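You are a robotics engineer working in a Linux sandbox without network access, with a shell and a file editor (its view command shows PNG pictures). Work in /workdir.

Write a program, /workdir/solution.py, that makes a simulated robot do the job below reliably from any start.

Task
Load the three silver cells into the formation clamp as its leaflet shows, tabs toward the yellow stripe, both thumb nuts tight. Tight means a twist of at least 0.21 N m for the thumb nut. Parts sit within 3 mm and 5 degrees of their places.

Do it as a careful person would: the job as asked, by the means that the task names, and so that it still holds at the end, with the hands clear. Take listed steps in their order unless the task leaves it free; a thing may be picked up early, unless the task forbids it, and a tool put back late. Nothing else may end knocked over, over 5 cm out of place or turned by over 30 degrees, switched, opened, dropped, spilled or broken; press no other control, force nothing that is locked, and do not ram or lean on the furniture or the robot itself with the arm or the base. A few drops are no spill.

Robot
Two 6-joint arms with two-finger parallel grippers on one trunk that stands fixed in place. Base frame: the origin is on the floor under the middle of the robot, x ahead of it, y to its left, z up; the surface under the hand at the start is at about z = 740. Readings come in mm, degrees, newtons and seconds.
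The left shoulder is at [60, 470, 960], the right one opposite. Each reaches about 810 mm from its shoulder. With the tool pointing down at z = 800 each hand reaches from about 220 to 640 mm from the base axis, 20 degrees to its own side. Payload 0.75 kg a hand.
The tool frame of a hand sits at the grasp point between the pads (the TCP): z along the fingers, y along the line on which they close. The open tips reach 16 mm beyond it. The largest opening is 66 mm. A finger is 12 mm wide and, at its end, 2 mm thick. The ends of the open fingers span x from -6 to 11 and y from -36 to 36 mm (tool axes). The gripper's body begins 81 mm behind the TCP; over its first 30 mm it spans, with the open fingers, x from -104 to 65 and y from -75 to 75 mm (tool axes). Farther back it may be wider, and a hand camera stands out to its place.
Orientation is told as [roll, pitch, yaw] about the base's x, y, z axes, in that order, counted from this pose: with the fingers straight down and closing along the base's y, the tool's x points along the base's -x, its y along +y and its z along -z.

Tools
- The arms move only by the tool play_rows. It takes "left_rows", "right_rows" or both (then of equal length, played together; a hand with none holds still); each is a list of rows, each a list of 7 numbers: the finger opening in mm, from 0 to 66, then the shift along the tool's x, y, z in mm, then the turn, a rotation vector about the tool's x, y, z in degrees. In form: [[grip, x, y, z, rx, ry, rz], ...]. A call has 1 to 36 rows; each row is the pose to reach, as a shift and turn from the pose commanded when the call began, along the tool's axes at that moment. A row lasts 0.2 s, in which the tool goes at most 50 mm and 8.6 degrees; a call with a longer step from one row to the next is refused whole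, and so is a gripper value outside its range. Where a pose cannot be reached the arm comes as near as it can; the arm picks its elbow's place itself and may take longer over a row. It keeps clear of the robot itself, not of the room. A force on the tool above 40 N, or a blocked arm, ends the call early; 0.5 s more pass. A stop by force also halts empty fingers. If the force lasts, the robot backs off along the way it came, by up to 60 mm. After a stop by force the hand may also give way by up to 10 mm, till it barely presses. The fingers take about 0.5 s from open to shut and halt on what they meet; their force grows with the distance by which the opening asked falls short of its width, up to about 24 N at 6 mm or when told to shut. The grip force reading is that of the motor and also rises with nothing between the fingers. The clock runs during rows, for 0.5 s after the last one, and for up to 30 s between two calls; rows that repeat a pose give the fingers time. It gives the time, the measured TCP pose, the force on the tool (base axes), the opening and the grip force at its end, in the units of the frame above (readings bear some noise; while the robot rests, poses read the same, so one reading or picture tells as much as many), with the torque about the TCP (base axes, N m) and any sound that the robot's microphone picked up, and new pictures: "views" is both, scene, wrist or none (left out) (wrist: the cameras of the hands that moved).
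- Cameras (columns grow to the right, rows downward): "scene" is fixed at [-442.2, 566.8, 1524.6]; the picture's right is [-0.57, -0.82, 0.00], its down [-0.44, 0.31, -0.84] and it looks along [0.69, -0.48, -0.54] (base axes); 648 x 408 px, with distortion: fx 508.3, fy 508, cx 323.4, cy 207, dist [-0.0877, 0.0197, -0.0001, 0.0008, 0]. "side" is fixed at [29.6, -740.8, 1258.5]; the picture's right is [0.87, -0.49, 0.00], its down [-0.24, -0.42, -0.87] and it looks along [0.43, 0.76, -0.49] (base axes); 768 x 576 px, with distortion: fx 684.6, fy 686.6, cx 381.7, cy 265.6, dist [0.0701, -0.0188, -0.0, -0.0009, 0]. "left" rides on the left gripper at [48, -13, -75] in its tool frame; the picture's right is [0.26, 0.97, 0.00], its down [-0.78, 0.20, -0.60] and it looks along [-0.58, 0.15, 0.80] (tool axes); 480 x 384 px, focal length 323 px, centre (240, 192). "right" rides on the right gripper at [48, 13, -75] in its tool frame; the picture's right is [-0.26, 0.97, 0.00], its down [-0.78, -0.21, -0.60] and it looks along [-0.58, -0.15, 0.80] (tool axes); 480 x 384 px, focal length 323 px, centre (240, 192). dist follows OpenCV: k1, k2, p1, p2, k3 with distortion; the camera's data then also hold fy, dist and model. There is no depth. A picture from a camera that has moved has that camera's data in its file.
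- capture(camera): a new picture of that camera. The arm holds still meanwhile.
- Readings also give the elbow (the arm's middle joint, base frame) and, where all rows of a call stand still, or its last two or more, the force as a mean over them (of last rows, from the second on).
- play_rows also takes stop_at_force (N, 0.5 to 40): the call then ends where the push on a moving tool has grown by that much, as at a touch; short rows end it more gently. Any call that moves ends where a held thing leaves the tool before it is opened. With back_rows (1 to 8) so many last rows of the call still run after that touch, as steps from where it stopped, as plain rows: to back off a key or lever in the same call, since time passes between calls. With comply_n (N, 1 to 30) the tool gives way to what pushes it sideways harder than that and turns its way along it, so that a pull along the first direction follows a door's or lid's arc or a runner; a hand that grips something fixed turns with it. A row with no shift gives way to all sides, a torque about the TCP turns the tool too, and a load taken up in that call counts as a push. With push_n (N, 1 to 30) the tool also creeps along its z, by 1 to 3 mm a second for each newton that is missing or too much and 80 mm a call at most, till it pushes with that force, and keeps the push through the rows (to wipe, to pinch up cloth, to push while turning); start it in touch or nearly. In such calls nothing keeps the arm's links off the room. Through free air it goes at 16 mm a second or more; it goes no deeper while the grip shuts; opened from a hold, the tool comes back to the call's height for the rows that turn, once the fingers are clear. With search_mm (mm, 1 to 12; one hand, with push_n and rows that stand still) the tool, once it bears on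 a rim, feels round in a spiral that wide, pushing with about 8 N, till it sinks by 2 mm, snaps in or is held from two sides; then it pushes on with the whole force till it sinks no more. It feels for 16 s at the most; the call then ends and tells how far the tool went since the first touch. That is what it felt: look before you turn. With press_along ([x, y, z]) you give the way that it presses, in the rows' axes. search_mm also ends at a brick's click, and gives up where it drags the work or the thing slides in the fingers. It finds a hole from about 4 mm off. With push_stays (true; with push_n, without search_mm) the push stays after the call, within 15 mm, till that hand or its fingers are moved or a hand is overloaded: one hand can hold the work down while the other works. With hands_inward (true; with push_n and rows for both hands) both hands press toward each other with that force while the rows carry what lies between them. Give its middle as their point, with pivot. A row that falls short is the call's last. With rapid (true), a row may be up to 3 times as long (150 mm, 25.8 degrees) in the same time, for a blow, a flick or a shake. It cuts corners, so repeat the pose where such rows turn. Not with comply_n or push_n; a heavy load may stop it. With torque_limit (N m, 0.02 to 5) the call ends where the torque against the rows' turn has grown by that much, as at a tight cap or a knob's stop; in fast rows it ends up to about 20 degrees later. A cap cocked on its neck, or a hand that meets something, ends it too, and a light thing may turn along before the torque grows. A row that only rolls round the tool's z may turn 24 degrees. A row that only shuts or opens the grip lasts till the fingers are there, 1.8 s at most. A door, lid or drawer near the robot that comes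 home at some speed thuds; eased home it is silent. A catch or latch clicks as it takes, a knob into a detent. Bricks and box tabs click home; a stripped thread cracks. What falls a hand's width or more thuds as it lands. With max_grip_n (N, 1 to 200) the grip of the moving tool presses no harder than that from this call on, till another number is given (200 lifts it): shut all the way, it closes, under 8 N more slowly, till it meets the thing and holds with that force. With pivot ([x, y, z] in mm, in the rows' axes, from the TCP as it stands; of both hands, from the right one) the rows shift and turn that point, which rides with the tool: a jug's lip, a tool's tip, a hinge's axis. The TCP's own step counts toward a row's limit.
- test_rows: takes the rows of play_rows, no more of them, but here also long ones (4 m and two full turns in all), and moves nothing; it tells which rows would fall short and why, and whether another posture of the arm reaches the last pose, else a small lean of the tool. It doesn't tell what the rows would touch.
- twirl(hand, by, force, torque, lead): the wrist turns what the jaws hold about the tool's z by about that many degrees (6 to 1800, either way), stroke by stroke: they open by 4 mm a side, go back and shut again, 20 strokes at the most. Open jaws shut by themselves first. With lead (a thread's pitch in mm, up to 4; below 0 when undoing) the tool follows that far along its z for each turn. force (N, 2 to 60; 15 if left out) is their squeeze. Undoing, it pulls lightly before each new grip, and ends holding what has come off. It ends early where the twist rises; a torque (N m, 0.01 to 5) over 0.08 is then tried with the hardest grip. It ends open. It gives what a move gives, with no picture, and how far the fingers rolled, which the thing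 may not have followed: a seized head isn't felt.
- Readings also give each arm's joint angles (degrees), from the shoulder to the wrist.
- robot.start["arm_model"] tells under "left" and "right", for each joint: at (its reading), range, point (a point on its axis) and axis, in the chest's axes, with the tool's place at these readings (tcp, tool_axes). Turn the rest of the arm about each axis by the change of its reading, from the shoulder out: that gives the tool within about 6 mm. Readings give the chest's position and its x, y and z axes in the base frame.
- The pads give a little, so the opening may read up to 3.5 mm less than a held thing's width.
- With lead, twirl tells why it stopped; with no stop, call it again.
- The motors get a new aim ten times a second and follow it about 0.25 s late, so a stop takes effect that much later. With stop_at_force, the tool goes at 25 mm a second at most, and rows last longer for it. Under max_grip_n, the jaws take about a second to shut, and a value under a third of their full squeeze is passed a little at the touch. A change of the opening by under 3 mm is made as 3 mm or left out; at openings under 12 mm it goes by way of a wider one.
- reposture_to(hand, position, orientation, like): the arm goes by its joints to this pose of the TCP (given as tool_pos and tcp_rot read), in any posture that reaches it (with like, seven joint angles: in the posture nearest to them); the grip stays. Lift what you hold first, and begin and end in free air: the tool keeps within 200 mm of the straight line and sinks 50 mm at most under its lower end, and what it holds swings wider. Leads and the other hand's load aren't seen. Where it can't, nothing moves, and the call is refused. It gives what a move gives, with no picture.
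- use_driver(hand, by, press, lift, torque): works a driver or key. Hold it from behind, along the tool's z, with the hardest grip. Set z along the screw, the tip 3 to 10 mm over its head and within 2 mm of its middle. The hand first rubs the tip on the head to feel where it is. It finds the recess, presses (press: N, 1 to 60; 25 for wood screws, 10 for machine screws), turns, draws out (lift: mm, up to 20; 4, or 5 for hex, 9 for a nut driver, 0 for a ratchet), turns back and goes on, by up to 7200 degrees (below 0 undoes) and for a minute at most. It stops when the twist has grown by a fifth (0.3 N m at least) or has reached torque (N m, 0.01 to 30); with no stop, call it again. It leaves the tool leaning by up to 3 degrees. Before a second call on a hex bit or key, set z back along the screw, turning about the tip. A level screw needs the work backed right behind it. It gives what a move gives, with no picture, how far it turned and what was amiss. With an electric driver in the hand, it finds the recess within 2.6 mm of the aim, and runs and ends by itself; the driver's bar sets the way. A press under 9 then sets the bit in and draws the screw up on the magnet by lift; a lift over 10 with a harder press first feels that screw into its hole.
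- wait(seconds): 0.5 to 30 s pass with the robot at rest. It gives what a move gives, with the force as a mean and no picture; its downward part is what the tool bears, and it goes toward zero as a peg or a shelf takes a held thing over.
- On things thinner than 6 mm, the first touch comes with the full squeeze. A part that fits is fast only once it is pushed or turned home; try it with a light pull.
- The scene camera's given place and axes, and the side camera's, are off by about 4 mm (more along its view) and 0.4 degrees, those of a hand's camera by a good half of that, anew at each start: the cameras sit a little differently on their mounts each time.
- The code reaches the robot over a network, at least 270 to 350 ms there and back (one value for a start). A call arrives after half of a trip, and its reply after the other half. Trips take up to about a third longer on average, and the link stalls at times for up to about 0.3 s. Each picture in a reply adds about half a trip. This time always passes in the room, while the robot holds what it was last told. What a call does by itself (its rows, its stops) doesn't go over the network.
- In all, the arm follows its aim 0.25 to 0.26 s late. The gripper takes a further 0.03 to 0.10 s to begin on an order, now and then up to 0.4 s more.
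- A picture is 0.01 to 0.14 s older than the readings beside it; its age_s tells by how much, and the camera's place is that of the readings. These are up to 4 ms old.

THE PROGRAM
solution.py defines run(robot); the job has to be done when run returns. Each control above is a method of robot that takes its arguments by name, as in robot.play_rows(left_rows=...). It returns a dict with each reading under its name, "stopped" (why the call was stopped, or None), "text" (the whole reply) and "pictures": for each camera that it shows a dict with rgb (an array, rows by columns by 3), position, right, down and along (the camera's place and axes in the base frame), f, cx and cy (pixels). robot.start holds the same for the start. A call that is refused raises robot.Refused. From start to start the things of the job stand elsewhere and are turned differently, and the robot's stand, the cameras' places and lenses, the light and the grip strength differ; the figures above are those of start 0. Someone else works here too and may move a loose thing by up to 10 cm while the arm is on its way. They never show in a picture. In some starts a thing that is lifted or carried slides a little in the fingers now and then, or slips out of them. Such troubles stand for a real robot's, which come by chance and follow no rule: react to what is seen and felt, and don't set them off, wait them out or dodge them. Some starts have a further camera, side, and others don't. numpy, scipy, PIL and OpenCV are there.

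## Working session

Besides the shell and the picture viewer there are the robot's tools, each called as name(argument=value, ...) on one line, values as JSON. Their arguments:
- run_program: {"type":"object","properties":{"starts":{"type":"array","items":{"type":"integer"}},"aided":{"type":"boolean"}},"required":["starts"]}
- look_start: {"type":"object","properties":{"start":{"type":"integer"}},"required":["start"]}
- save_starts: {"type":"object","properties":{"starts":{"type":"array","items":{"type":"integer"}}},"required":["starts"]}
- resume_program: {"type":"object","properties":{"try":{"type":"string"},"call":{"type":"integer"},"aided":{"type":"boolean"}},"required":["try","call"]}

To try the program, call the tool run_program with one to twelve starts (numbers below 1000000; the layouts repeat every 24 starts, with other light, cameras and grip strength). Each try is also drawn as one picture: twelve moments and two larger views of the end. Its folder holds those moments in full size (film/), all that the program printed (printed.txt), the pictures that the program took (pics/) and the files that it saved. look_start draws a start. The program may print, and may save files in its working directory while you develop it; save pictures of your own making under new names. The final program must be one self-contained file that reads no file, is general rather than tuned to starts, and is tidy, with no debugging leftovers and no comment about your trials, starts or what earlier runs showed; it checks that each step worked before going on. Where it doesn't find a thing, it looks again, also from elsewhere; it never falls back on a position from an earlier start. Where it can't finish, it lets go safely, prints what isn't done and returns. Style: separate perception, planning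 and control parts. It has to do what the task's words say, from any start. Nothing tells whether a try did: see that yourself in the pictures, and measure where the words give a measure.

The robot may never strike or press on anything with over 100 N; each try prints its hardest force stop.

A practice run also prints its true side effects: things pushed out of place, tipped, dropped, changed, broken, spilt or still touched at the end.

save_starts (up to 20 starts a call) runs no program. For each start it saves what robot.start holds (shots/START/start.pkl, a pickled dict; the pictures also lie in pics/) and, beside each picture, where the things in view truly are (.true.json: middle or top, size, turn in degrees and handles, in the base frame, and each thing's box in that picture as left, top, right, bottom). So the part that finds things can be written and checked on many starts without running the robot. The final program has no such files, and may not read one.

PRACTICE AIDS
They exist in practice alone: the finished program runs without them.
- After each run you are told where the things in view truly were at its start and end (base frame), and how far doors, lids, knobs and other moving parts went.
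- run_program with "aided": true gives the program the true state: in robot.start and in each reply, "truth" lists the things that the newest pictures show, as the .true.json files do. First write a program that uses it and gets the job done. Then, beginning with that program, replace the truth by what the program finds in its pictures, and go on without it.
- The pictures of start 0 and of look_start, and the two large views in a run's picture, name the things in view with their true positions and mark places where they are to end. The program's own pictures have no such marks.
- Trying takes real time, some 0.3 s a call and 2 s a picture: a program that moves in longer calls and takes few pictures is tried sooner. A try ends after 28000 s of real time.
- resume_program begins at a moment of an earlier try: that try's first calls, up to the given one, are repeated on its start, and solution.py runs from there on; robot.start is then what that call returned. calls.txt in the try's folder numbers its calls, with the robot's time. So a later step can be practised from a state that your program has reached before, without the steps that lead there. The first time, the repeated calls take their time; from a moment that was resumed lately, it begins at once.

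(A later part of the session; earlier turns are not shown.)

```bash
cd /workdir && ls && wc -l src/*.py && cat build.sh && cat src/a_geometry.py src/b_models.py
```

```text
bak
build.sh
dev
dump.py
pics
runs
shots
solution.py
src
start0
  105 src/a_geometry.py
  300 src/b_models.py
  273 src/c_vision.py
  130 src/c_xsearch.py
   81 src/d_calibration.py
  114 src/e_scene.py
   72 src/f_kinematics.py
  289 src/g_planner.py
  216 src/h_arm.py
  107 src/i_worker.py
  169 src/j_skills.py
 1856 total
#!/bin/bash
# usage: build.sh [dev files...]
cd /workdir; cat src/*.py "$@" > solution.py; python3 -c "
import ast;ast.parse(open('/workdir/solution.py').read())"
from dataclasses import dataclass

import cv2
import numpy as np
from scipy.spatial.transform import Rotation

# ======================================================================
# Geometry (millimetres; poses are 4 x 4 matrices)
# ======================================================================

X_AXIS, Y_AXIS, UP = np.eye(3)
FINGERS_DOWN = np.diag([-1.0, 1.0, -1.0])


def pose(position=(0, 0, 0), axes=np.eye(3)):
    out = np.zeros(np.broadcast_shapes(np.shape(position)[:-1], np.shape(axes)[:-2]) + (4, 4))
    out[..., :3, :3], out[..., :3, 3], out[..., 3, 3] = axes, position, 1
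    return out


def inverse(frame):
    return np.linalg.inv(frame)


def apply(frame, points):
    return np.asarray(points, float) @ frame[:3, :3].T + frame[:3, 3]


def unit(vector):
    vector = np.asarray(vector, float)
    return vector / (np.linalg.norm(vector, axis=-1, keepdims=True) + 1e-12)


def rotation(vector):
    """Rotation matrices of rotation vectors in radians."""
    matrices = Rotation.from_rotvec(np.array(vector, float).reshape(-1, 3)).as_matrix()
    return matrices.reshape(np.shape(vector)[:-1] + (3, 3))


def rotation_vector(matrix):
    return Rotation.from_matrix(matrix).as_rotvec()


def turn(axis, degrees):
    return rotation(unit(axis) * np.radians(degrees)[..., None])


def orthonormal(matrix):
    left, _, right = np.linalg.svd(matrix)
    return left @ right


def swing(source, target):
    """Smallest rotation that takes one direction to another."""
    axis = np.cross(source, target)
    return rotation(unit(axis) * np.arctan2(np.linalg.norm(axis), np.dot(source, target)))


def angle_between(first, second):
    return np.degrees(np.arccos(np.clip(np.dot(unit(first), unit(second)), -1, 1)))


def flat_pose(x, y, z, yaw=0.0):
    return pose((x, y, z), turn(UP, yaw))


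def yaw_of(frame):
    return np.degrees(np.arctan2(frame[1, 0] - frame[0, 1], frame[0, 0] + frame[1, 1]))


def tilt_of(frame):
    return angle_between(frame[:3, 2], UP)


def raised(frame, height):
    return pose((0, 0, height)) @ frame


def nudged(frame, step):
    """The frame shifted by step[:3] and turned about its origin by step[3:], in outer axes."""
    return pose(frame[:3, 3] + step[:3], rotation(step[3:]) @ frame[:3, :3])


def difference(frame, reference):
    """The step for which nudged(reference, step) is the frame."""
    return np.r_[frame[:3, 3] - reference[:3, 3],
                 rotation_vector(frame[:3, :3] @ reference[:3, :3].T)]


def gap(frame, reference):
    """Distance in mm and angle in degrees between two frames."""
    step = difference(frame, reference)
    return np.linalg.norm(step[:3]), np.degrees(np.linalg.norm(step[3:]))


def shortened(vector, length):
    return vector * min(1.0, length / (np.linalg.norm(vector) + 1e-9))


def information(shift, degrees):
    """Inverse covariance of a pose from its spreads along and about the three axes."""
    spread = np.r_[np.broadcast_to(shift, 3), np.radians(np.broadcast_to(degrees, 3))]
    return np.diag(1 / spread ** 2)


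# ======================================================================
# Shapes of the kit. A part's frame is the one it has in the clamp: x away
# from the stripe, y along the posts' line, the origin under its middle.
# ======================================================================


def rectangle(x0, x1, y0, y1):
    return np.array([(x0, y0), (x1, y0), (x1, y1), (x0, y1)], float)


def circle(x, y, radius, corners=32):
    angles = np.arange(corners) * 2 * np.pi / corners
    return np.c_[x + radius * np.cos(angles), y + radius * np.sin(angles)]


def rounded(corners, radius):
    """A right-angled outline with its corners rounded."""
    corners, out = np.array(corners, float), []
    for before, here, after in zip(np.roll(corners, 1, 0), corners, np.roll(corners, -1, 0)):
        back, ahead = unit(before - here), unit(after - here)
        out += [here + radius * (back * (1 - np.sin(a)) + ahead * (1 - np.cos(a)))
                for a in np.linspace(0, np.pi / 2, 4)]
    return np.array(out)


def along_outline(outline, spacing):
    """Evenly spaced points of a closed outline, with the normals to their right."""
    steps = np.roll(outline, -1, 0) - outline
    ends = np.cumsum(np.linalg.norm(steps, axis=1))
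    count = max(12, int(ends[-1] / spacing))
    marks = (np.arange(count) + 0.5) * ends[-1] / count
    side = np.searchsorted(ends, marks)
    heading = unit(steps[side])
    points = np.roll(outline, -1, 0)[side] - heading * (ends[side] - marks)[:, None]
    return points, np.c_[heading[:, 1], -heading[:, 0]]


class Prism:
    """An anticlockwise outline, with holes, between two heights.

    edges says what the camera can follow: "silhouette", "top" (the upper rim alone),
    "flanks" (the two sides of a cylinder), "round" (silhouette and flanks) or "none".
    """

    def __init__(self, outline, low, high, paint=None, edges="silhouette", holes=(), spacing=2.5):
        self.outline, self.holes = np.array(outline, float), list(holes)
        self.low, self.high, self.paint, self.edges = low, high, paint, edges
        rings = [along_outline(self.outline, spacing)]
        rings += [along_outline(hole[::-1], 1.5) for hole in self.holes]
        self.rim, self.normals = (np.vstack(column) for column in zip(*rings))
        self.corner = self.outline.min(0) - 2
        size = np.ptp(self.outline, axis=0) + 4
        self.grain = max(0.25, size.max() / 700)
        self.plan = np.zeros((size / self.grain).astype(int)[::-1] + 1, np.uint8)
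        for ring, value in [(self.outline, 1)] + [(hole, 0) for hole in self.holes]:
            cells = np.round((ring - self.corner) / self.grain * 16).astype(np.int32)
            cv2.fillPoly(self.plan, [cells], value, shift=4)
        self.depth = (cv2.distanceTransform(self.plan, cv2.DIST_L2, 5)
                      - cv2.distanceTransform(1 - self.plan, cv2.DIST_L2, 5)) * self.grain

    def depth_at(self, points):
        """How far inside the outline the points lie in plan; below zero outside it."""
        cells = (points[..., :2] - self.corner) / self.grain
        inside = np.clip(cells, 0, np.array(self.plan.shape[::-1]) - 1)
        index = np.round(inside).astype(int)
        return (self.depth[index[..., 1], index[..., 0]]
                - np.linalg.norm(cells - inside, axis=-1) * self.grain)

    def distance(self, points):
        """Distance of points from the solid; below zero inside it."""
        beside = -self.depth_at(points)
        beyond = np.maximum(self.low - points[..., 2], points[..., 2] - self.high)
        return (np.hypot(np.maximum(beside, 0), np.maximum(beyond, 0))
                + np.minimum(np.maximum(beside, beyond), 0))

    def hides(self, eye, points, margin):
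        """Which points the solid, widened by the margin, hides from the eye."""
        rays = points - eye
        rays[np.abs(rays) < 1e-6] = 1e-6
        lower = np.r_[self.outline.min(0) - max(margin, 0), self.low + 0.2]
        upper = np.r_[self.outline.max(0) + max(margin, 0), self.high - 0.2]
        first, second = (lower - eye) / rays, (upper - eye) / rays
        enter = np.maximum(np.minimum(first, second).max(1), 0)
        leave = np.minimum(np.maximum(first, second).min(1), 1)
        hit = enter < leave
        if hit.any():
            stations = enter[hit, None] + (leave - enter)[hit, None] * np.linspace(0, 1, 7)
            hit[hit] = (self.depth_at(eye + stations[..., None] * rays[hit, None]) > -margin).any(1)
        return hit

    def visible_edges(self, eye):
        """Points, tangents and outward directions of the edges that show from the eye."""
        pieces = [np.zeros((3, 0, 3))]
        if self.edges in ("silhouette", "top", "round"):
            near, far = self.high, self.low
            if eye[2] < (self.low + self.high) / 2:
                near, far = far, near
            facing = ((eye[:2] - self.rim) * self.normals).sum(1) > 0
            facing &= self.edges != "top"
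            outward = np.c_[self.normals, np.zeros(len(self.rim))]
            pieces.append([np.c_[self.rim, np.where(facing, far, near)],
                           np.cross(UP, outward), outward])
        if self.edges in ("flanks", "round"):
            middle = self.outline.mean(0)
            radius = np.linalg.norm(self.outline[0] - middle)
            toward = eye[:2] - middle
            spread = np.arccos(min(1.0, radius / (np.linalg.norm(toward) + 1e-9)))
            heights = np.arange(self.low + 1, self.high - 0.5, 2.0)
            for side in (-spread, spread) if spread > 0.6 else ():
                angle = np.arctan2(toward[1], toward[0]) + side
                outward = np.tile([np.cos(angle), np.sin(angle), 0], (len(heights), 1))
                pieces.append([np.c_[middle + radius * outward[:, :2], heights],
                               np.tile(UP, (len(heights), 1)), outward])
        return np.concatenate(pieces, axis=1)


# The kit's frame lies on top of the kit board, between the posts of the clamp as laid out.
BOARD_HEIGHT = 748.0
TABLE_LEVEL = -8.0
BASE_TOP = 14.0
POST_TOP = 104.0
POSTS_Y = (-70.0, 70.0)
WAIST_Y = -12.0

BOARD = Prism(rectangle(-190, 150, -320, 320), TABLE_LEVEL, 0, "board", spacing=6)
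BASE = Prism(rectangle(-62, 34, -95, 95), 0, BASE_TOP, "steel", "top")
STRIPE = Prism(rectangle(-61, -52, -90, 90), BASE_TOP, BASE_TOP + 0.01, "yellow", "top")
POSTS = [Prism(circle(0, y, radius), low, high, None, "flanks")
         for y in POSTS_Y for radius, low, high in ((3.5, BASE_TOP, 90), (4, 90, POST_TOP - 1))]
RESTS = [Prism(rectangle(x - 20, x + 20, y - 3, y + 3), 0, 8, None, "none")
         for x in (-120, -12, 96) for y in (-213, -137)]

BORES = [circle(0, y, 4.5) for y in POSTS_Y]
TRAY_OUTLINE = rounded([
    (-16, -86), (16, -86), (16, -57), (26, -57), (26, -27), (16.5, -27), (16.5, 3), (26, 3),
    (26, 57), (16, 57), (16, 86), (-16, 86), (-16, 57), (-50, 57), (-50, 3), (-16.5, 3),
    (-16.5, -27), (-26, -27), (-26, -57), (-16, -57)], 3)
FENCES = [(-13, 13, -53, -50), (-37, 13, 50, 53), (-22, -19, -47, -31), (19, 22, -47, -31),
          (19, 22, 25, 46), (-39, -26, 7, 10), (-47, -44, 28, 35)]
CELL_OUTLINE = rounded([(-18, -49), (18, -49), (18, 49), (-43, 49), (-43, 11), (-18, 11)], 1.5)

SHAPES = {
    "board": [BOARD] + RESTS,
    "base": [BASE, STRIPE] + POSTS,
    "carrier": [Prism(TRAY_OUTLINE, 0, 8, "orange", holes=BORES)]
    + [Prism(rectangle(*fence), 8, 11, None, "none") for fence in FENCES],
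    "cell": [Prism(CELL_OUTLINE, 1.8, 2.8, "steel", spacing=2)]
    + [Prism(rectangle(-56, -43, y - 3.5, y + 3.5), 1.7, 2.3, None, "none") for y in (20, 41.5)],
    "plate": [Prism(TRAY_OUTLINE, 0, 8, "blue", holes=BORES)],
    "spring": [Prism(circle(0, 0, 8.6), 1, 24, "yellow", "round", spacing=1.2)],
    "bar": [Prism(rectangle(-12, 12, -86, 86), 0, 8, "black", holes=BORES)],
    "nut": [Prism(circle(0, 0, 15), 5, 14, "yellow", "round", spacing=1.2),
            Prism(circle(0, 0, 8), 0, 5, "yellow", "round", spacing=1.5)],
}


@dataclass(frozen=True)
class Grip:
    """Where a part can be pinched: across that width, along x at yaw 90 and along y at yaw 0."""
    point: tuple
    width: float
    yaw: float = 90
    cost: float = 0
    final: bool = True


@dataclass(frozen=True)
class Kind:
    """How many there are of a part, and how it is held: depth is from grip point to finger tips."""
    count: int
    height: float
    span: float
    grips: tuple
    depth: float = 3.5
    squeeze: float = 200
    round: bool = False

    @property
    def middle(self):
        return self.height / 2 * UP


TRAY_GRIPS = (Grip((0, WAIST_Y, 4.5), 33), Grip((-37, 30, 4.5), 54, 0, cost=1.5),
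              Grip((0, -72, 4.5), 32, cost=10, final=False), Grip((0, 72, 4.5), 32, cost=10, final=False))
KINDS = {
    "carrier": Kind(3, 8, 70, TRAY_GRIPS),
    "cell": Kind(3, 4, 45, (Grip((0, WAIST_Y, 2), 36), Grip((-31, 30, 2), 38, 0, 3, False)), squeeze=12),
    "plate": Kind(1, 8, 70, TRAY_GRIPS),
    "spring": Kind(2, 25, 0, (Grip((0, 0, 14), 17.5),), depth=5, round=True),
    "bar": Kind(1, 8, 70, (Grip((0, 0, 4.5), 24), Grip((0, -20, 4.5), 24, cost=2), Grip((0, 20, 4.5), 24, cost=2))),
    "nut": Kind(2, 14, 0, (Grip((0, 0, 9.5), 30),), depth=5, round=True),
}


def surface_points(solids, spacing):
    """Points spread over the solids' faces."""
    out = []
    for solid in solids:
        low, high = solid.outline.min(0), solid.outline.max(0)
        grid = np.mgrid[low[0]:high[0]:spacing, low[1]:high[1]:spacing].reshape(2, -1).T
        grid = grid[solid.depth_at(grid) > 0.5]
        rim = along_outline(solid.outline, spacing)[0]
        out += [np.insert(grid, 2, z, 1) for z in (solid.low, solid.high)]
        for z in np.linspace(solid.low, solid.high, 2 + int((solid.high - solid.low) / spacing)):
            out.append(np.insert(rim, 2, z, 1))
    return np.vstack(out)


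def thinned(points, count):
    return points[::max(1, len(points) // count)]


SKINS = {kind: surface_points(solids, 1.3) for kind, solids in SHAPES.items()}


@dataclass(eq=False)
class Thing:
    """A rigid thing, where it is believed to be, and how firmly (None: for certain)."""
    kind: str
    pose: np.ndarray
    firmness: np.ndarray = None
    placed: bool = False
    expected: int = 0
    matched: int = 0

    @property
    def solids(self):
        return SHAPES[self.kind]

    @property
    def agreement(self):
        return self.matched / max(self.expected, 1)


# The hand, in tool axes. Across a finger, y is counted outward from its pad.
FULL_OPENING = 66.0
PINCH = np.array([3.5, 0.0, 16.1])
FINGER_SECTIONS = np.array([  # z, x from, x to, y from, y to
    (-81, -20.0, 20.0, 4.0, 29.0), (-58, -27.4, 27.0, 7.1, 29.0), (-46, -23.2, 27.0, 6.0, 25.0),
    (-36, -19.7, 18.3, 5.0, 25.5), (-20, -14.1, 15.6, 3.4, 18.3), (16.1, -1.4, 8.4, 0.0, 2.3)])
FINGER_EDGES = np.array([[(-19.4, 4.9, -35), (-1.4, 0, 16.1)], [(-1.4, 0, 16.1), (8.4, 0, 16.1)],
                         [(8.4, 2.3, 16.1), (11.6, 9.3, 0)]])
HAND_BOXES = np.array([  # lower and upper corners
    [(-22, -75, -110), (22, 75, -80)], [(20, -25, -97), (65, 25, -72)],
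    [(-104, -24, -140), (-54, 24, -92)], [(-60, -24, -140), (0, 24, -110)],
    [(-30, -35, -230), (30, 35, -105)]], float)


def finger_corners(opening, side):
    """The four corners of each section of one finger."""
    return np.array([[(x, side * (opening / 2 + y), z) for x in (x0, x1) for y in (y0, y1)]
                     for z, x0, x1, y0, y1 in FINGER_SECTIONS])


class Relief:
    """The height of the work area, cell by cell."""
    GRAIN = 2.0
    CORNER = np.array([-360.0, -700.0])
    SIZE = np.array([400, 700])

    def __init__(self, things, ground=TABLE_LEVEL):
        self.heights = np.zeros(self.SIZE, np.float32) + ground
        for thing in things:
            points = apply(thing.pose, SKINS[thing.kind])
            np.maximum.at(self.heights, self.cells(points), points[:, 2])
        self.spread = {0: self.heights}

    @classmethod
    def grid(cls, height):
        """The middles of all cells, at one height."""
        cells = np.indices(cls.SIZE).transpose(1, 2, 0)
        return np.insert(cls.CORNER + (cells + 0.5) * cls.GRAIN, 2, height, 2)

    def cells(self, points):
        cells = np.clip(((points[..., :2] - self.CORNER) / self.GRAIN).astype(int), 0, self.SIZE - 1)
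        return cells[..., 0], cells[..., 1]

    def under(self, points, radius=0):
        """The greatest height within that radius of each point."""
        if radius not in self.spread:
            width = 2 * round(radius / self.GRAIN) + 1
            disc = cv2.getStructuringElement(cv2.MORPH_ELLIPSE, (width, width))
            self.spread[radius] = cv2.dilate(self.heights, disc)
        return self.spread[radius][self.cells(points)]

    def laid(self, kind, frame):
        """The pose in which a part, let down from that pose without turning, bears on something."""
        points = apply(frame, SKINS[kind])
        return raised(frame, np.percentile(self.under(points) - points[:, 2], 97))

    def settled(self, kind, frame):
        """The pose in which a part, let down from that pose and free to tip, lies lowest."""
        middle = apply(frame, KINDS[kind].middle)
        tips = rotation(np.radians(np.mgrid[-48:49:4, -48:49:4, 0:1].reshape(3, -1).T))
        points = (apply(frame, thinned(SKINS[kind], 1500)) - middle) @ tips.transpose(0, 2, 1)
        heights = (self.under(points + middle) - points[..., 2]).max(1)
        best = heights.argmin()
        return pose((*middle[:2], heights[best]), tips[best]) @ pose(-middle) @ frame
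```

```bash
cd /workdir && cat src/h_arm.py
```

```text
# ======================================================================
# Control: moving one arm
# ======================================================================


class Setback(Exception):
    """A step did not work, but may on another attempt."""


class Arm:
    """Moves one hand to true poses, allowing for the sag and friction of its joints."""

    # Degrees by which a joint's command lies beyond its reading at rest, and the width of the
    # band about that within which its friction holds it still. Both are learnt anew on the way.
    SAG = np.array([0, -1.1, -0.6, 0, 0, 0])
    PLAY = np.array([0.55, 1.4, 0.6, 0.16, 0.26, 0.6])
    EASING = np.array([0.88, 0.94, 0.98, 1.0])

    def __init__(self, robot, side):
        self.robot, self.side = robot, side
        self.sign = 1 if side == "left" else -1
        self.kinematics = Kinematics(robot.start, side)
        self.reply = robot.start
        self.reading = tool_reading(robot.start, side)
        self.nominal_mount = inverse(self.reading) @ camera_reading(robot.start["pictures"][side])
        self.calibration = Calibration(self.kinematics, self.nominal_mount)
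        self.reset_command()
        self.grip, self.squeeze = FULL_OPENING, None
        self.held = self.hold = None

    @property
    def tool(self):
        return self.calibration.true_tool(self.reading)

    @property
    def opening(self):
        return self.reply[self.side + "_gripper_width"]

    @property
    def joints(self):
        return self.kinematics.joints(self.reading)

    @property
    def lead(self):
        return self.command - self.joints

    def reset_command(self):
        """Takes the command to be that of the arm at rest, as it is after a stop."""
        self.command = self.joints + self.SAG
        self.lower, self.upper = self.SAG - self.PLAY / 2, self.SAG + self.PLAY / 2

    def read(self, reply):
        self.reply, self.reading = reply, tool_reading(reply, self.side)
        self.calibration.travel(self.reading)
        if self.held is not None:
            self.held.pose = self.tool @ self.hold
        return reply

    def picture(self):
        return self.robot.capture(camera=self.side)["pictures"][self.side]

    def play(self, commands, **options):
        """Commands a series of joint angles, one a row, in one call; tells what stopped it."""
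        origin = inverse(self.kinematics.tool(self.command))
        steps = [origin @ self.kinematics.tool(command) for command in commands]
        rows = [[float(self.grip), *step[:3, 3].tolist(),
                 *np.degrees(rotation_vector(step[:3, :3])).tolist()] for step in steps]
        try:
            reply = self.read(self.robot.play_rows(**{self.side + "_rows": rows}, **options))
        except self.robot.Refused as refusal:
            raise Setback(f"a move was refused: {refusal}") from refusal
        stopped = reply["stopped"] or ("out of reach" in reply["text"] and "out of reach")
        self.command = commands[-1]
        if stopped:
            self.reset_command()
        return stopped

    def learn(self, moved):
        """Takes the leads, after the joints turned by so much in free air, for their bands' edges."""
        lead, least, most = self.lead, 0.5 * self.PLAY, 1.8 * self.PLAY
        rising, falling = (moved > 0.12) | (lead > self.upper), (moved < -0.12) | (lead < self.lower)
        self.upper = self.upper + 0.7 * rising * (lead - self.upper)
        self.lower = self.lower + 0.7 * falling * (lead - self.lower)
        width = np.clip(self.upper - self.lower, least, most)
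        self.lower = np.where(rising, self.upper - width, self.lower)
        self.upper = self.lower + width

    def follow(self, route, speed=30.0, free=True):
        """Goes through a list of joint angles at up to that many mm a row, easing in and out."""
        route = np.array([self.joints] + list(route))
        tools = [self.kinematics.tool(joints) for joints in route]
        legs = [gap(a, b) for a, b in zip(tools, tools[1:])]
        marks = np.r_[0, np.cumsum([max(mm / speed, degrees / 6.0, 1e-6) for mm, degrees in legs])]
        pace = np.r_[0.5, np.ones(int(np.ceil(marks[-1]))), 0.4, 0.05, 0.02]
        stations = np.r_[0, np.cumsum(pace)] * marks[-1] / pace.sum()
        path = np.array([np.interp(stations, marks, column) for column in route.T]).T
        lead, commands = self.lead, []
        for before, here in zip(path, path[1:]):
            lead = np.clip(lead + 5 * (here - before), self.lower, self.upper)
            commands.append(here + lead)
        for first in range(0, len(commands), 34):
            stopped = self.play(commands[first:first + 34])
            if stopped:
                raise Setback(f"the {self.side} arm was stopped: {stopped}")
        if free and gap(tools[0], tools[-1])[0] > 90:
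            drift = 0.7 * (self.lead - lead)
            self.lower, self.upper = self.lower + drift, self.upper + drift
        elif free:
            self.learn(self.joints - route[0])

    def slopes(self, frame):
        """Nudge, in the kit's axes, of a frame that rides with the tool, for a degree of each joint."""
        into = np.kron(np.eye(2), self.calibration.base()[:3, :3])
        return into @ self.kinematics.jacobian(self.joints, frame[:3, 3])

    def turns_for(self, frame, step):
        """The joint turns that nudge a frame by a small step, and the play to take up before.

        The waist and shoulder stick, so the wrist stands in for them at the price of a slight
        tilt where they would have to reverse.
        """
        lead = self.lead
        scale = np.r_[0.4, 0.4, 0.6, np.radians([1.0, 1.0, 0.25])]
        slopes, wanted = self.slopes(frame) / scale[:, None], step / scale
        effort = np.diag([6.0, 1.0, 0.5, 0.1, 0.1, 0.1])
        options = []
        for waist, shoulder in ((0, 0), (0, 1), (1, 0), (1, 1)):
            used = slopes * (waist, shoulder, 1, 1, 1, 1)
            turns = np.linalg.solve(used.T @ used + effort, used.T @ wanted)
            play = np.where(turns > 0, np.maximum(self.upper - lead, 0),
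                            np.minimum(self.lower - lead, 0)) * (np.abs(turns) > 0.04)
            cost = np.sum((wanted - used @ turns) ** 2) + turns @ effort @ turns + 3 * np.abs(play[:2]).sum()
            options.append((cost, turns, play * (0.8, 0.85, 0.6, 0, 0, 0.5)))
        return min(options, key=lambda option: option[0])[1:]

    def trim(self, frame, step, pressing=False):
        """Nudges a frame that rides with the tool by a small step."""
        before, turns = self.joints, sum(self.turns_for(frame, step))
        shares = np.r_[np.linspace(0, self.EASING[0], 2 + int(np.abs(turns).max() / 1.2))[1:-1], self.EASING]
        if not self.play(self.command + turns * shares[:, None]) and not pressing:
            self.learn(self.joints - before)

    def feel(self, frame, target, sway, rows=24):
        """Lowers a frame slowly toward a target while the wrist circles it by up to sway mm.

        Tells how many mm above the target it stays.
        """
        turns, play = self.turns_for(frame, self.correction(frame, target))
        wrist = np.vstack([np.zeros((3, 2)), np.linalg.pinv(self.slopes(frame)[[0, 1, 5], 3:])[:, :2]])
        commands = []
        for n in range(1, rows + 1):
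            circling = sway * PATTERN(n, rows)
            commands.append(self.command + play * min(1, n / 3) + turns * min(1, 1.6 * n / rows)
                            + wrist @ circling)
        self.play(commands)
        return (self.tool @ frame)[2, 3] - target[2, 3]

    def correction(self, frame, target):
        """The step that takes a frame to its target, less the share that is mere scatter."""
        step = difference(target, self.tool @ frame)
        step[:3] -= 0.4 * shortened(step[:3], 1.2)
        return step

    def glide(self, goal, speed=15.0):
        """Takes the tool straight to a pose close by."""
        start = self.tool
        step = difference(goal, start)
        joints = self.calibration.joints_for(np.array([nudged(start, step * n / 6) for n in range(7)]))
        self.follow(self.joints + joints[1:] - joints[0], speed)

    def rise(self, height, direction=UP):
        self.glide(within_reach(self, pose(height * direction) @ self.tool))

    def miss(self, frame, target, span):
        """How far sideways a frame that rides with the tool is off its target, out to a span."""
        step = difference(target, self.tool @ frame)
        swing_out = np.cross(step[3:], span * target[:3, 1])
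        return max(np.linalg.norm((step[:3] + side * swing_out)[:2]) for side in (-1, 1))

    def align(self, frame, target, span, tolerance, tries=7):
        """Trims until a frame that rides with the tool is near its target; tells if it is."""
        for n in range(tries + 1):
            step = self.correction(frame, target)
            if self.miss(frame, target, span) < tolerance * (1 + n / 10) and abs(step[2]) < 2:
                return True
            if n < tries:
                self.trim(frame, step)
        return False

    def sink(self, frame, target, near=1.0, push=5.0):
        """Lowers a frame till it is near a target or held up; tells how many mm above it it stays."""
        owed = 0.0
        for _ in range(6):
            height = (self.tool @ frame)[2, 3]
            if height - target[2, 3] < near or owed > 0.8 * push:
                break
            step = self.correction(frame, target)
            step[2] = max(step[2] - 0.7, owed - push)
            self.trim(frame, step, pressing=True)
            owed = max(0.0, owed - step[2] - height + (self.tool @ frame)[2, 3])
        return (self.tool @ frame)[2, 3] - target[2, 3]

    def relax(self):
        """Takes back what the command lies beyond the joints' friction."""
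        lead = self.lead
        eased = np.clip(lead, self.lower - 0.15, self.upper + 0.15)
        if np.abs(eased - lead).max() > 0.1:
            self.play([self.joints + eased] * 2)

    def set_grip(self, opening, squeeze=200, rows=3):
        self.grip = float(np.clip(opening, 0, FULL_OPENING))
        options = {} if squeeze == self.squeeze else {"max_grip_n": squeeze}
        self.squeeze = squeeze
        return self.play([self.command] * rows, **options)
```

```bash
cd /workdir && cat src/i_worker.py src/j_skills.py
```

```text
# ======================================================================
# Control: looking about
# ======================================================================

# Poses as (x, y, z, yaw, lean): the first two lists in the robot's frame for the left arm and mirrored
# for the right one, the others in the kit's frame.
PARKED = (300, 380, 1020, 0, 0)
OVERVIEWS = [(320, 110, 1075, -25, 14), (290, 70, 1090, -8, 0), (330, 30, 1020, -40, 10), (330, 200, 1050, 20, 10)]
SURVEY = {
    "right": [(-110, -330, 190, 80), (-190, -130, 190, 0), (-20, -130, 200, -90), (-50, -360, 190, 10),
              (-210, -300, 220, 0)],
    "left": [(-90, 330, 190, -80), (-200, 40, 200, 0), (-20, 120, 200, 90), (-190, 260, 220, 0)],
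}


class Lookout:
    """Both arms and what is known of the scene."""

    def __init__(self, robot):
        self.robot, self.scene = robot, Scene()
        self.arms = [Arm(robot, "right"), Arm(robot, "left")]

    def go_uncalibrated(self, arm, x, y, z, yaw, lean):
        arm.follow([arm.kinematics.joints(hand_pose((x, arm.sign * y, z), arm.sign * yaw, lean))])

    def park(self, arm):
        x, y, z, yaw, _ = PARKED
        goal = arm.calibration.base() @ hand_pose((x, arm.sign * y, z), yaw)
        if gap(arm.tool, goal)[0] > 40:
            arm.follow(path(arm, goal, self.scene.relief(arm.held)))

    def travel(self, arm, goal):
        """Takes a hand to a pose, with the other one out of its way."""
        for other in self.arms:
            if other is not arm:
                self.park(other)
        arm.follow(path(arm, goal, self.scene.relief(arm.held)))

    def look(self, arm):
        """Takes a picture; parts that are not where they were are looked for in it."""
        view = self.scene.observe(arm, arm.picture())
        gone = [part for part in self.scene.parts if part is not arm.held and not part.placed
                and part.expected > 40 and part.agreement < 0.2]
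        if gone:
            self.scene.forget(gone)
            self.scene.discover([view])
        return view

    def inspect(self, point, views=1, distance=170, first=0):
        """Looks at a point from that many sides."""
        for arm, tool in viewpoints(self.arms, point, self.scene.relief(), distance)[first:first + views]:
            self.travel(arm, tool)
            yield self.look(arm)

    def find_kit(self, arm):
        """Finds the kit board, and the camera's place on the hand, with one arm."""
        for overview in OVERVIEWS:
            self.go_uncalibrated(arm, *overview)
            picture = arm.picture()
            colour = board_colour(picture)
            if colour is None:
                continue
            shots = [(picture, arm.opening), (self.robot.start["pictures"][arm.side], arm.opening)]
            arm.calibration.mount = mount_from_fingers(shots, arm.nominal_mount, colour)
            if self.scene.find_kit(arm, picture, colour):
                return
        raise Setback("the clamp and its kit board were not found")

    def sweep_kit(self, arm, shift=(0, 0, 0), twist=0):
        """An arm's views of its half of the kit."""
        views = []
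        for x, y, z, yaw in SURVEY[arm.side]:
            self.travel(arm, pose(shift) @ hand_pose((x, y, z), yaw + twist))
            views.append(self.look(arm))
        return views

    def examine(self, views):
        """Finds missing parts in the views, with a closer look at yellow spots that stay unexplained."""
        self.scene.discover(views)
        for spot in yellow_spots(views, self.scene.things)[:3]:
            if self.scene.missing("spring") or self.scene.missing("nut"):
                self.scene.discover(views + list(self.inspect(spot, views=2, distance=150)))

    def survey(self):
        """Calibrates both arms against the kit board and finds the parts."""
        views = []
        for arm in self.arms:
            self.go_uncalibrated(arm, *PARKED)
        for arm in self.arms:
            self.find_kit(arm)
            views += self.sweep_kit(arm)
            self.park(arm)
        self.scene.discover(views)
        self.scene.ground = np.maximum(self.scene.ground, foreign_heights(views, self.scene.things))
        self.examine(views)

    def search(self):
        """Looks for missing parts: where things were last seen, then all over, also from elsewhere."""
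        while self.scene.last_seen:
            place = self.scene.last_seen.pop()
            if self.scene.incomplete:
                self.examine(list(self.inspect(place, views=2, distance=260)))
        for shift, twist in (((0, 0, 0), 0), ((-25, 30, 30), 30), ((15, -30, 30), -30)):
            if self.scene.incomplete:
                self.examine([view for arm in self.arms for view in self.sweep_kit(arm, shift, twist)])


# ======================================================================
# Control: handling the parts
# ======================================================================

UNSURE = information((3, 3, 0.6), (0.8, 0.8, 3))
UNSURE_TIPPED = information((3, 3, 2), (7, 7, 7))
TIPS = pose(PINCH)


class Handler(Lookout):
    """Picks parts up and puts them down."""

    def sight(self, arm, part):
        """Looks afresh at a part that is about to be picked."""
        part.firmness = UNSURE if tilt_of(part.pose) < 3 else UNSURE_TIPPED
        view = self.look(arm)
        if part in self.scene.parts and (part.agreement < 0.45 or part.matched < 12):
            self.scene.forget([part])
            self.scene.discover([view])
        if part not in self.scene.parts:
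            raise Setback(f"the {part.kind} is not where it was")

    def pick(self, move):
        arm, part, spec, grip = move.grasp.arm, move.part, KINDS[move.part.kind], move.grasp.grip
        part.pose = move.source
        closing = (part.pose @ move.approach)[:3, 1]
        upward = unit(UP - closing * closing[2])

        def hand(height):
            return pose(height * upward) @ part.pose @ move.approach

        arm.grip, hover = move.opening, spec.height - grip.point[2] + spec.depth + 7
        self.travel(arm, hand(45))
        self.sight(arm, part)
        arm.glide(hand(hover))
        self.sight(arm, part)
        arm.align(TIPS, hand(hover) @ TIPS, 30, 1.5)
        arm.glide(hand(4), 6)
        short = arm.sink(TIPS, hand(0) @ TIPS, near=1.0)
        if short > 3:
            raise Setback(f"the fingers did not get down beside the {part.kind}")
        arm.relax()
        arm.set_grip(0, spec.squeeze, rows=4)
        if not -5 < arm.opening - grip.width < 3:
            raise Setback(f"the fingers closed to {arm.opening:.0f} mm on the {part.kind}")
        arm.held, arm.hold = part, pinched(inverse(arm.tool) @ part.pose, move.grasp)
        arm.rise(28, upward)
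        self.watch(arm)

    def watch(self, arm):
        """Looks with a part in the hand, and checks that it is still there."""
        self.look(arm)
        if arm.opening < min(grip.width for grip in KINDS[arm.held.kind].grips) - 8:
            raise Setback(f"the {arm.held.kind} slipped out of the fingers")

    def release(self, arm, opening, height=30):
        """Lets go of a part that bears on something, and rises from it."""
        arm.relax()
        part, arm.held = arm.held, None
        arm.set_grip(opening, rows=3)
        part.firmness = UNSURE
        arm.rise(height)

    def put(self, move):
        """Sets the part in the hand down on the kit board."""
        arm, part = move.grasp.arm, move.part
        tool = move.destination @ move.grasp.tool

        def hand(height):
            lowest = apply(tool @ arm.hold, SKINS[part.kind])[:, 2].min()
            return raised(tool, height - lowest)

        self.travel(arm, hand(20))
        self.watch(arm)
        arm.glide(hand(4), 8)
        arm.sink(TIPS, raised(tool, -2) @ TIPS)
        part.pose = pose(part.pose[:3, 3] * (1, 1, 0), swing(part.pose[:3, 2], UP) @ part.pose[:3, :3])
        self.release(arm, move.grasp.grip.width + 2 * FINGER_GAP, 45)
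        self.sight(arm, part)

    def thread(self, move, place):
        """Lowers the part in the hand over the posts, down to its place."""
        arm, part, spec = move.grasp.arm, move.part, KINDS[move.part.kind]
        turned = inverse(place()) @ move.destination

        def over(height):
            return raised(place(), height - place()[2, 3]) @ turned

        self.travel(arm, over(POST_TOP + 20) @ inverse(arm.hold))
        for _ in range(4):
            self.watch(arm)
            arm.glide(over(POST_TOP + 7) @ inverse(arm.hold))
            self.watch(arm)
            arm.align(arm.hold, over(POST_TOP + 5), spec.span, 1.3)
            if arm.feel(arm.hold, over(POST_TOP - 7), 2.5) < 4.5:
                break
            arm.rise(12)
        else:
            raise Setback(f"the {part.kind} did not go onto the posts")
        self.watch(arm)
        arm.glide(over(place()[2, 3] + 6) @ inverse(arm.hold), 8)
        self.watch(arm)
        short = arm.feel(arm.hold, over(place()[2, 3] - 4), 1.0, 10) - 4
        self.watch(arm)
        if short > 3:
            raise Setback(f"the {part.kind} stuck on the posts")
        part.pose, part.placed = raised(part.pose, -short), True
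        self.release(arm, move.grasp.grip.width + 2 * FINGER_GAP)
        self.look(arm)

    def seat(self, move, place):
        """Lowers the cell in the hand into its carrier's pocket."""
        arm, part, spec = move.grasp.arm, move.part, KINDS[move.part.kind]
        self.travel(arm, raised(place(), 35) @ inverse(arm.hold))
        self.watch(arm)
        arm.glide(raised(place(), 10) @ inverse(arm.hold))
        for _ in range(2):
            self.watch(arm)
            arm.align(arm.hold, raised(place(), 7), spec.span, 1.2)
        arm.feel(arm.hold, raised(place(), -3), 2.0)
        self.watch(arm)
        part.placed = True
        self.release(arm, move.grasp.grip.width + 2 * FINGER_GAP)
        self.look(arm)


# ======================================================================
# Control: the job
# ======================================================================

# The leaflet's steps: the part, and its y and height on the clamp's base.
STEPS = [("carrier", 0, 14), ("cell", 0, 22), ("carrier", 0, 26), ("cell", 0, 34), ("carrier", 0, 38),
         ("cell", 0, 46), ("plate", 0, 50), ("spring", 70, 58), ("spring", -70, 58), ("bar", 0, 83),
         ("nut", 70, 91), ("nut", -70, 91)]


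class Worker(Handler):
    """Carries out the leaflet's steps."""

    def plan(self, kind, goal):
        if self.scene.missing(kind):
            self.search()
        moves = [Router(self.arms, self.scene, part, goal).first_move()
                 for part in self.scene.parts if part.kind == kind and not part.placed]
        moves = [move for move in moves if move]
        if not moves:
            raise Setback(f"no {kind} was found within reach")
        return min(moves, key=lambda move: move.cost)

    def do_step(self, kind, y, z):
        carriers = [part for part in self.scene.parts if part.kind == "carrier" and part.placed]

        def place():
            under = max(carriers, key=lambda part: part.pose[2, 3]) if kind == "cell" else self.scene.base
            return flat_pose(*apply(under.pose, (0, y, 0))[:2], z, yaw_of(under.pose))

        for _ in range(5):
            move = self.plan(kind, place())
            self.pick(move)
            if move.final:
                return self.seat(move, place) if kind == "cell" else self.thread(move, place)
            self.put(move)


def run(robot):
    worker = Worker(robot)
    worker.survey()
    for step in STEPS:
        worker.do_step(*step)
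```

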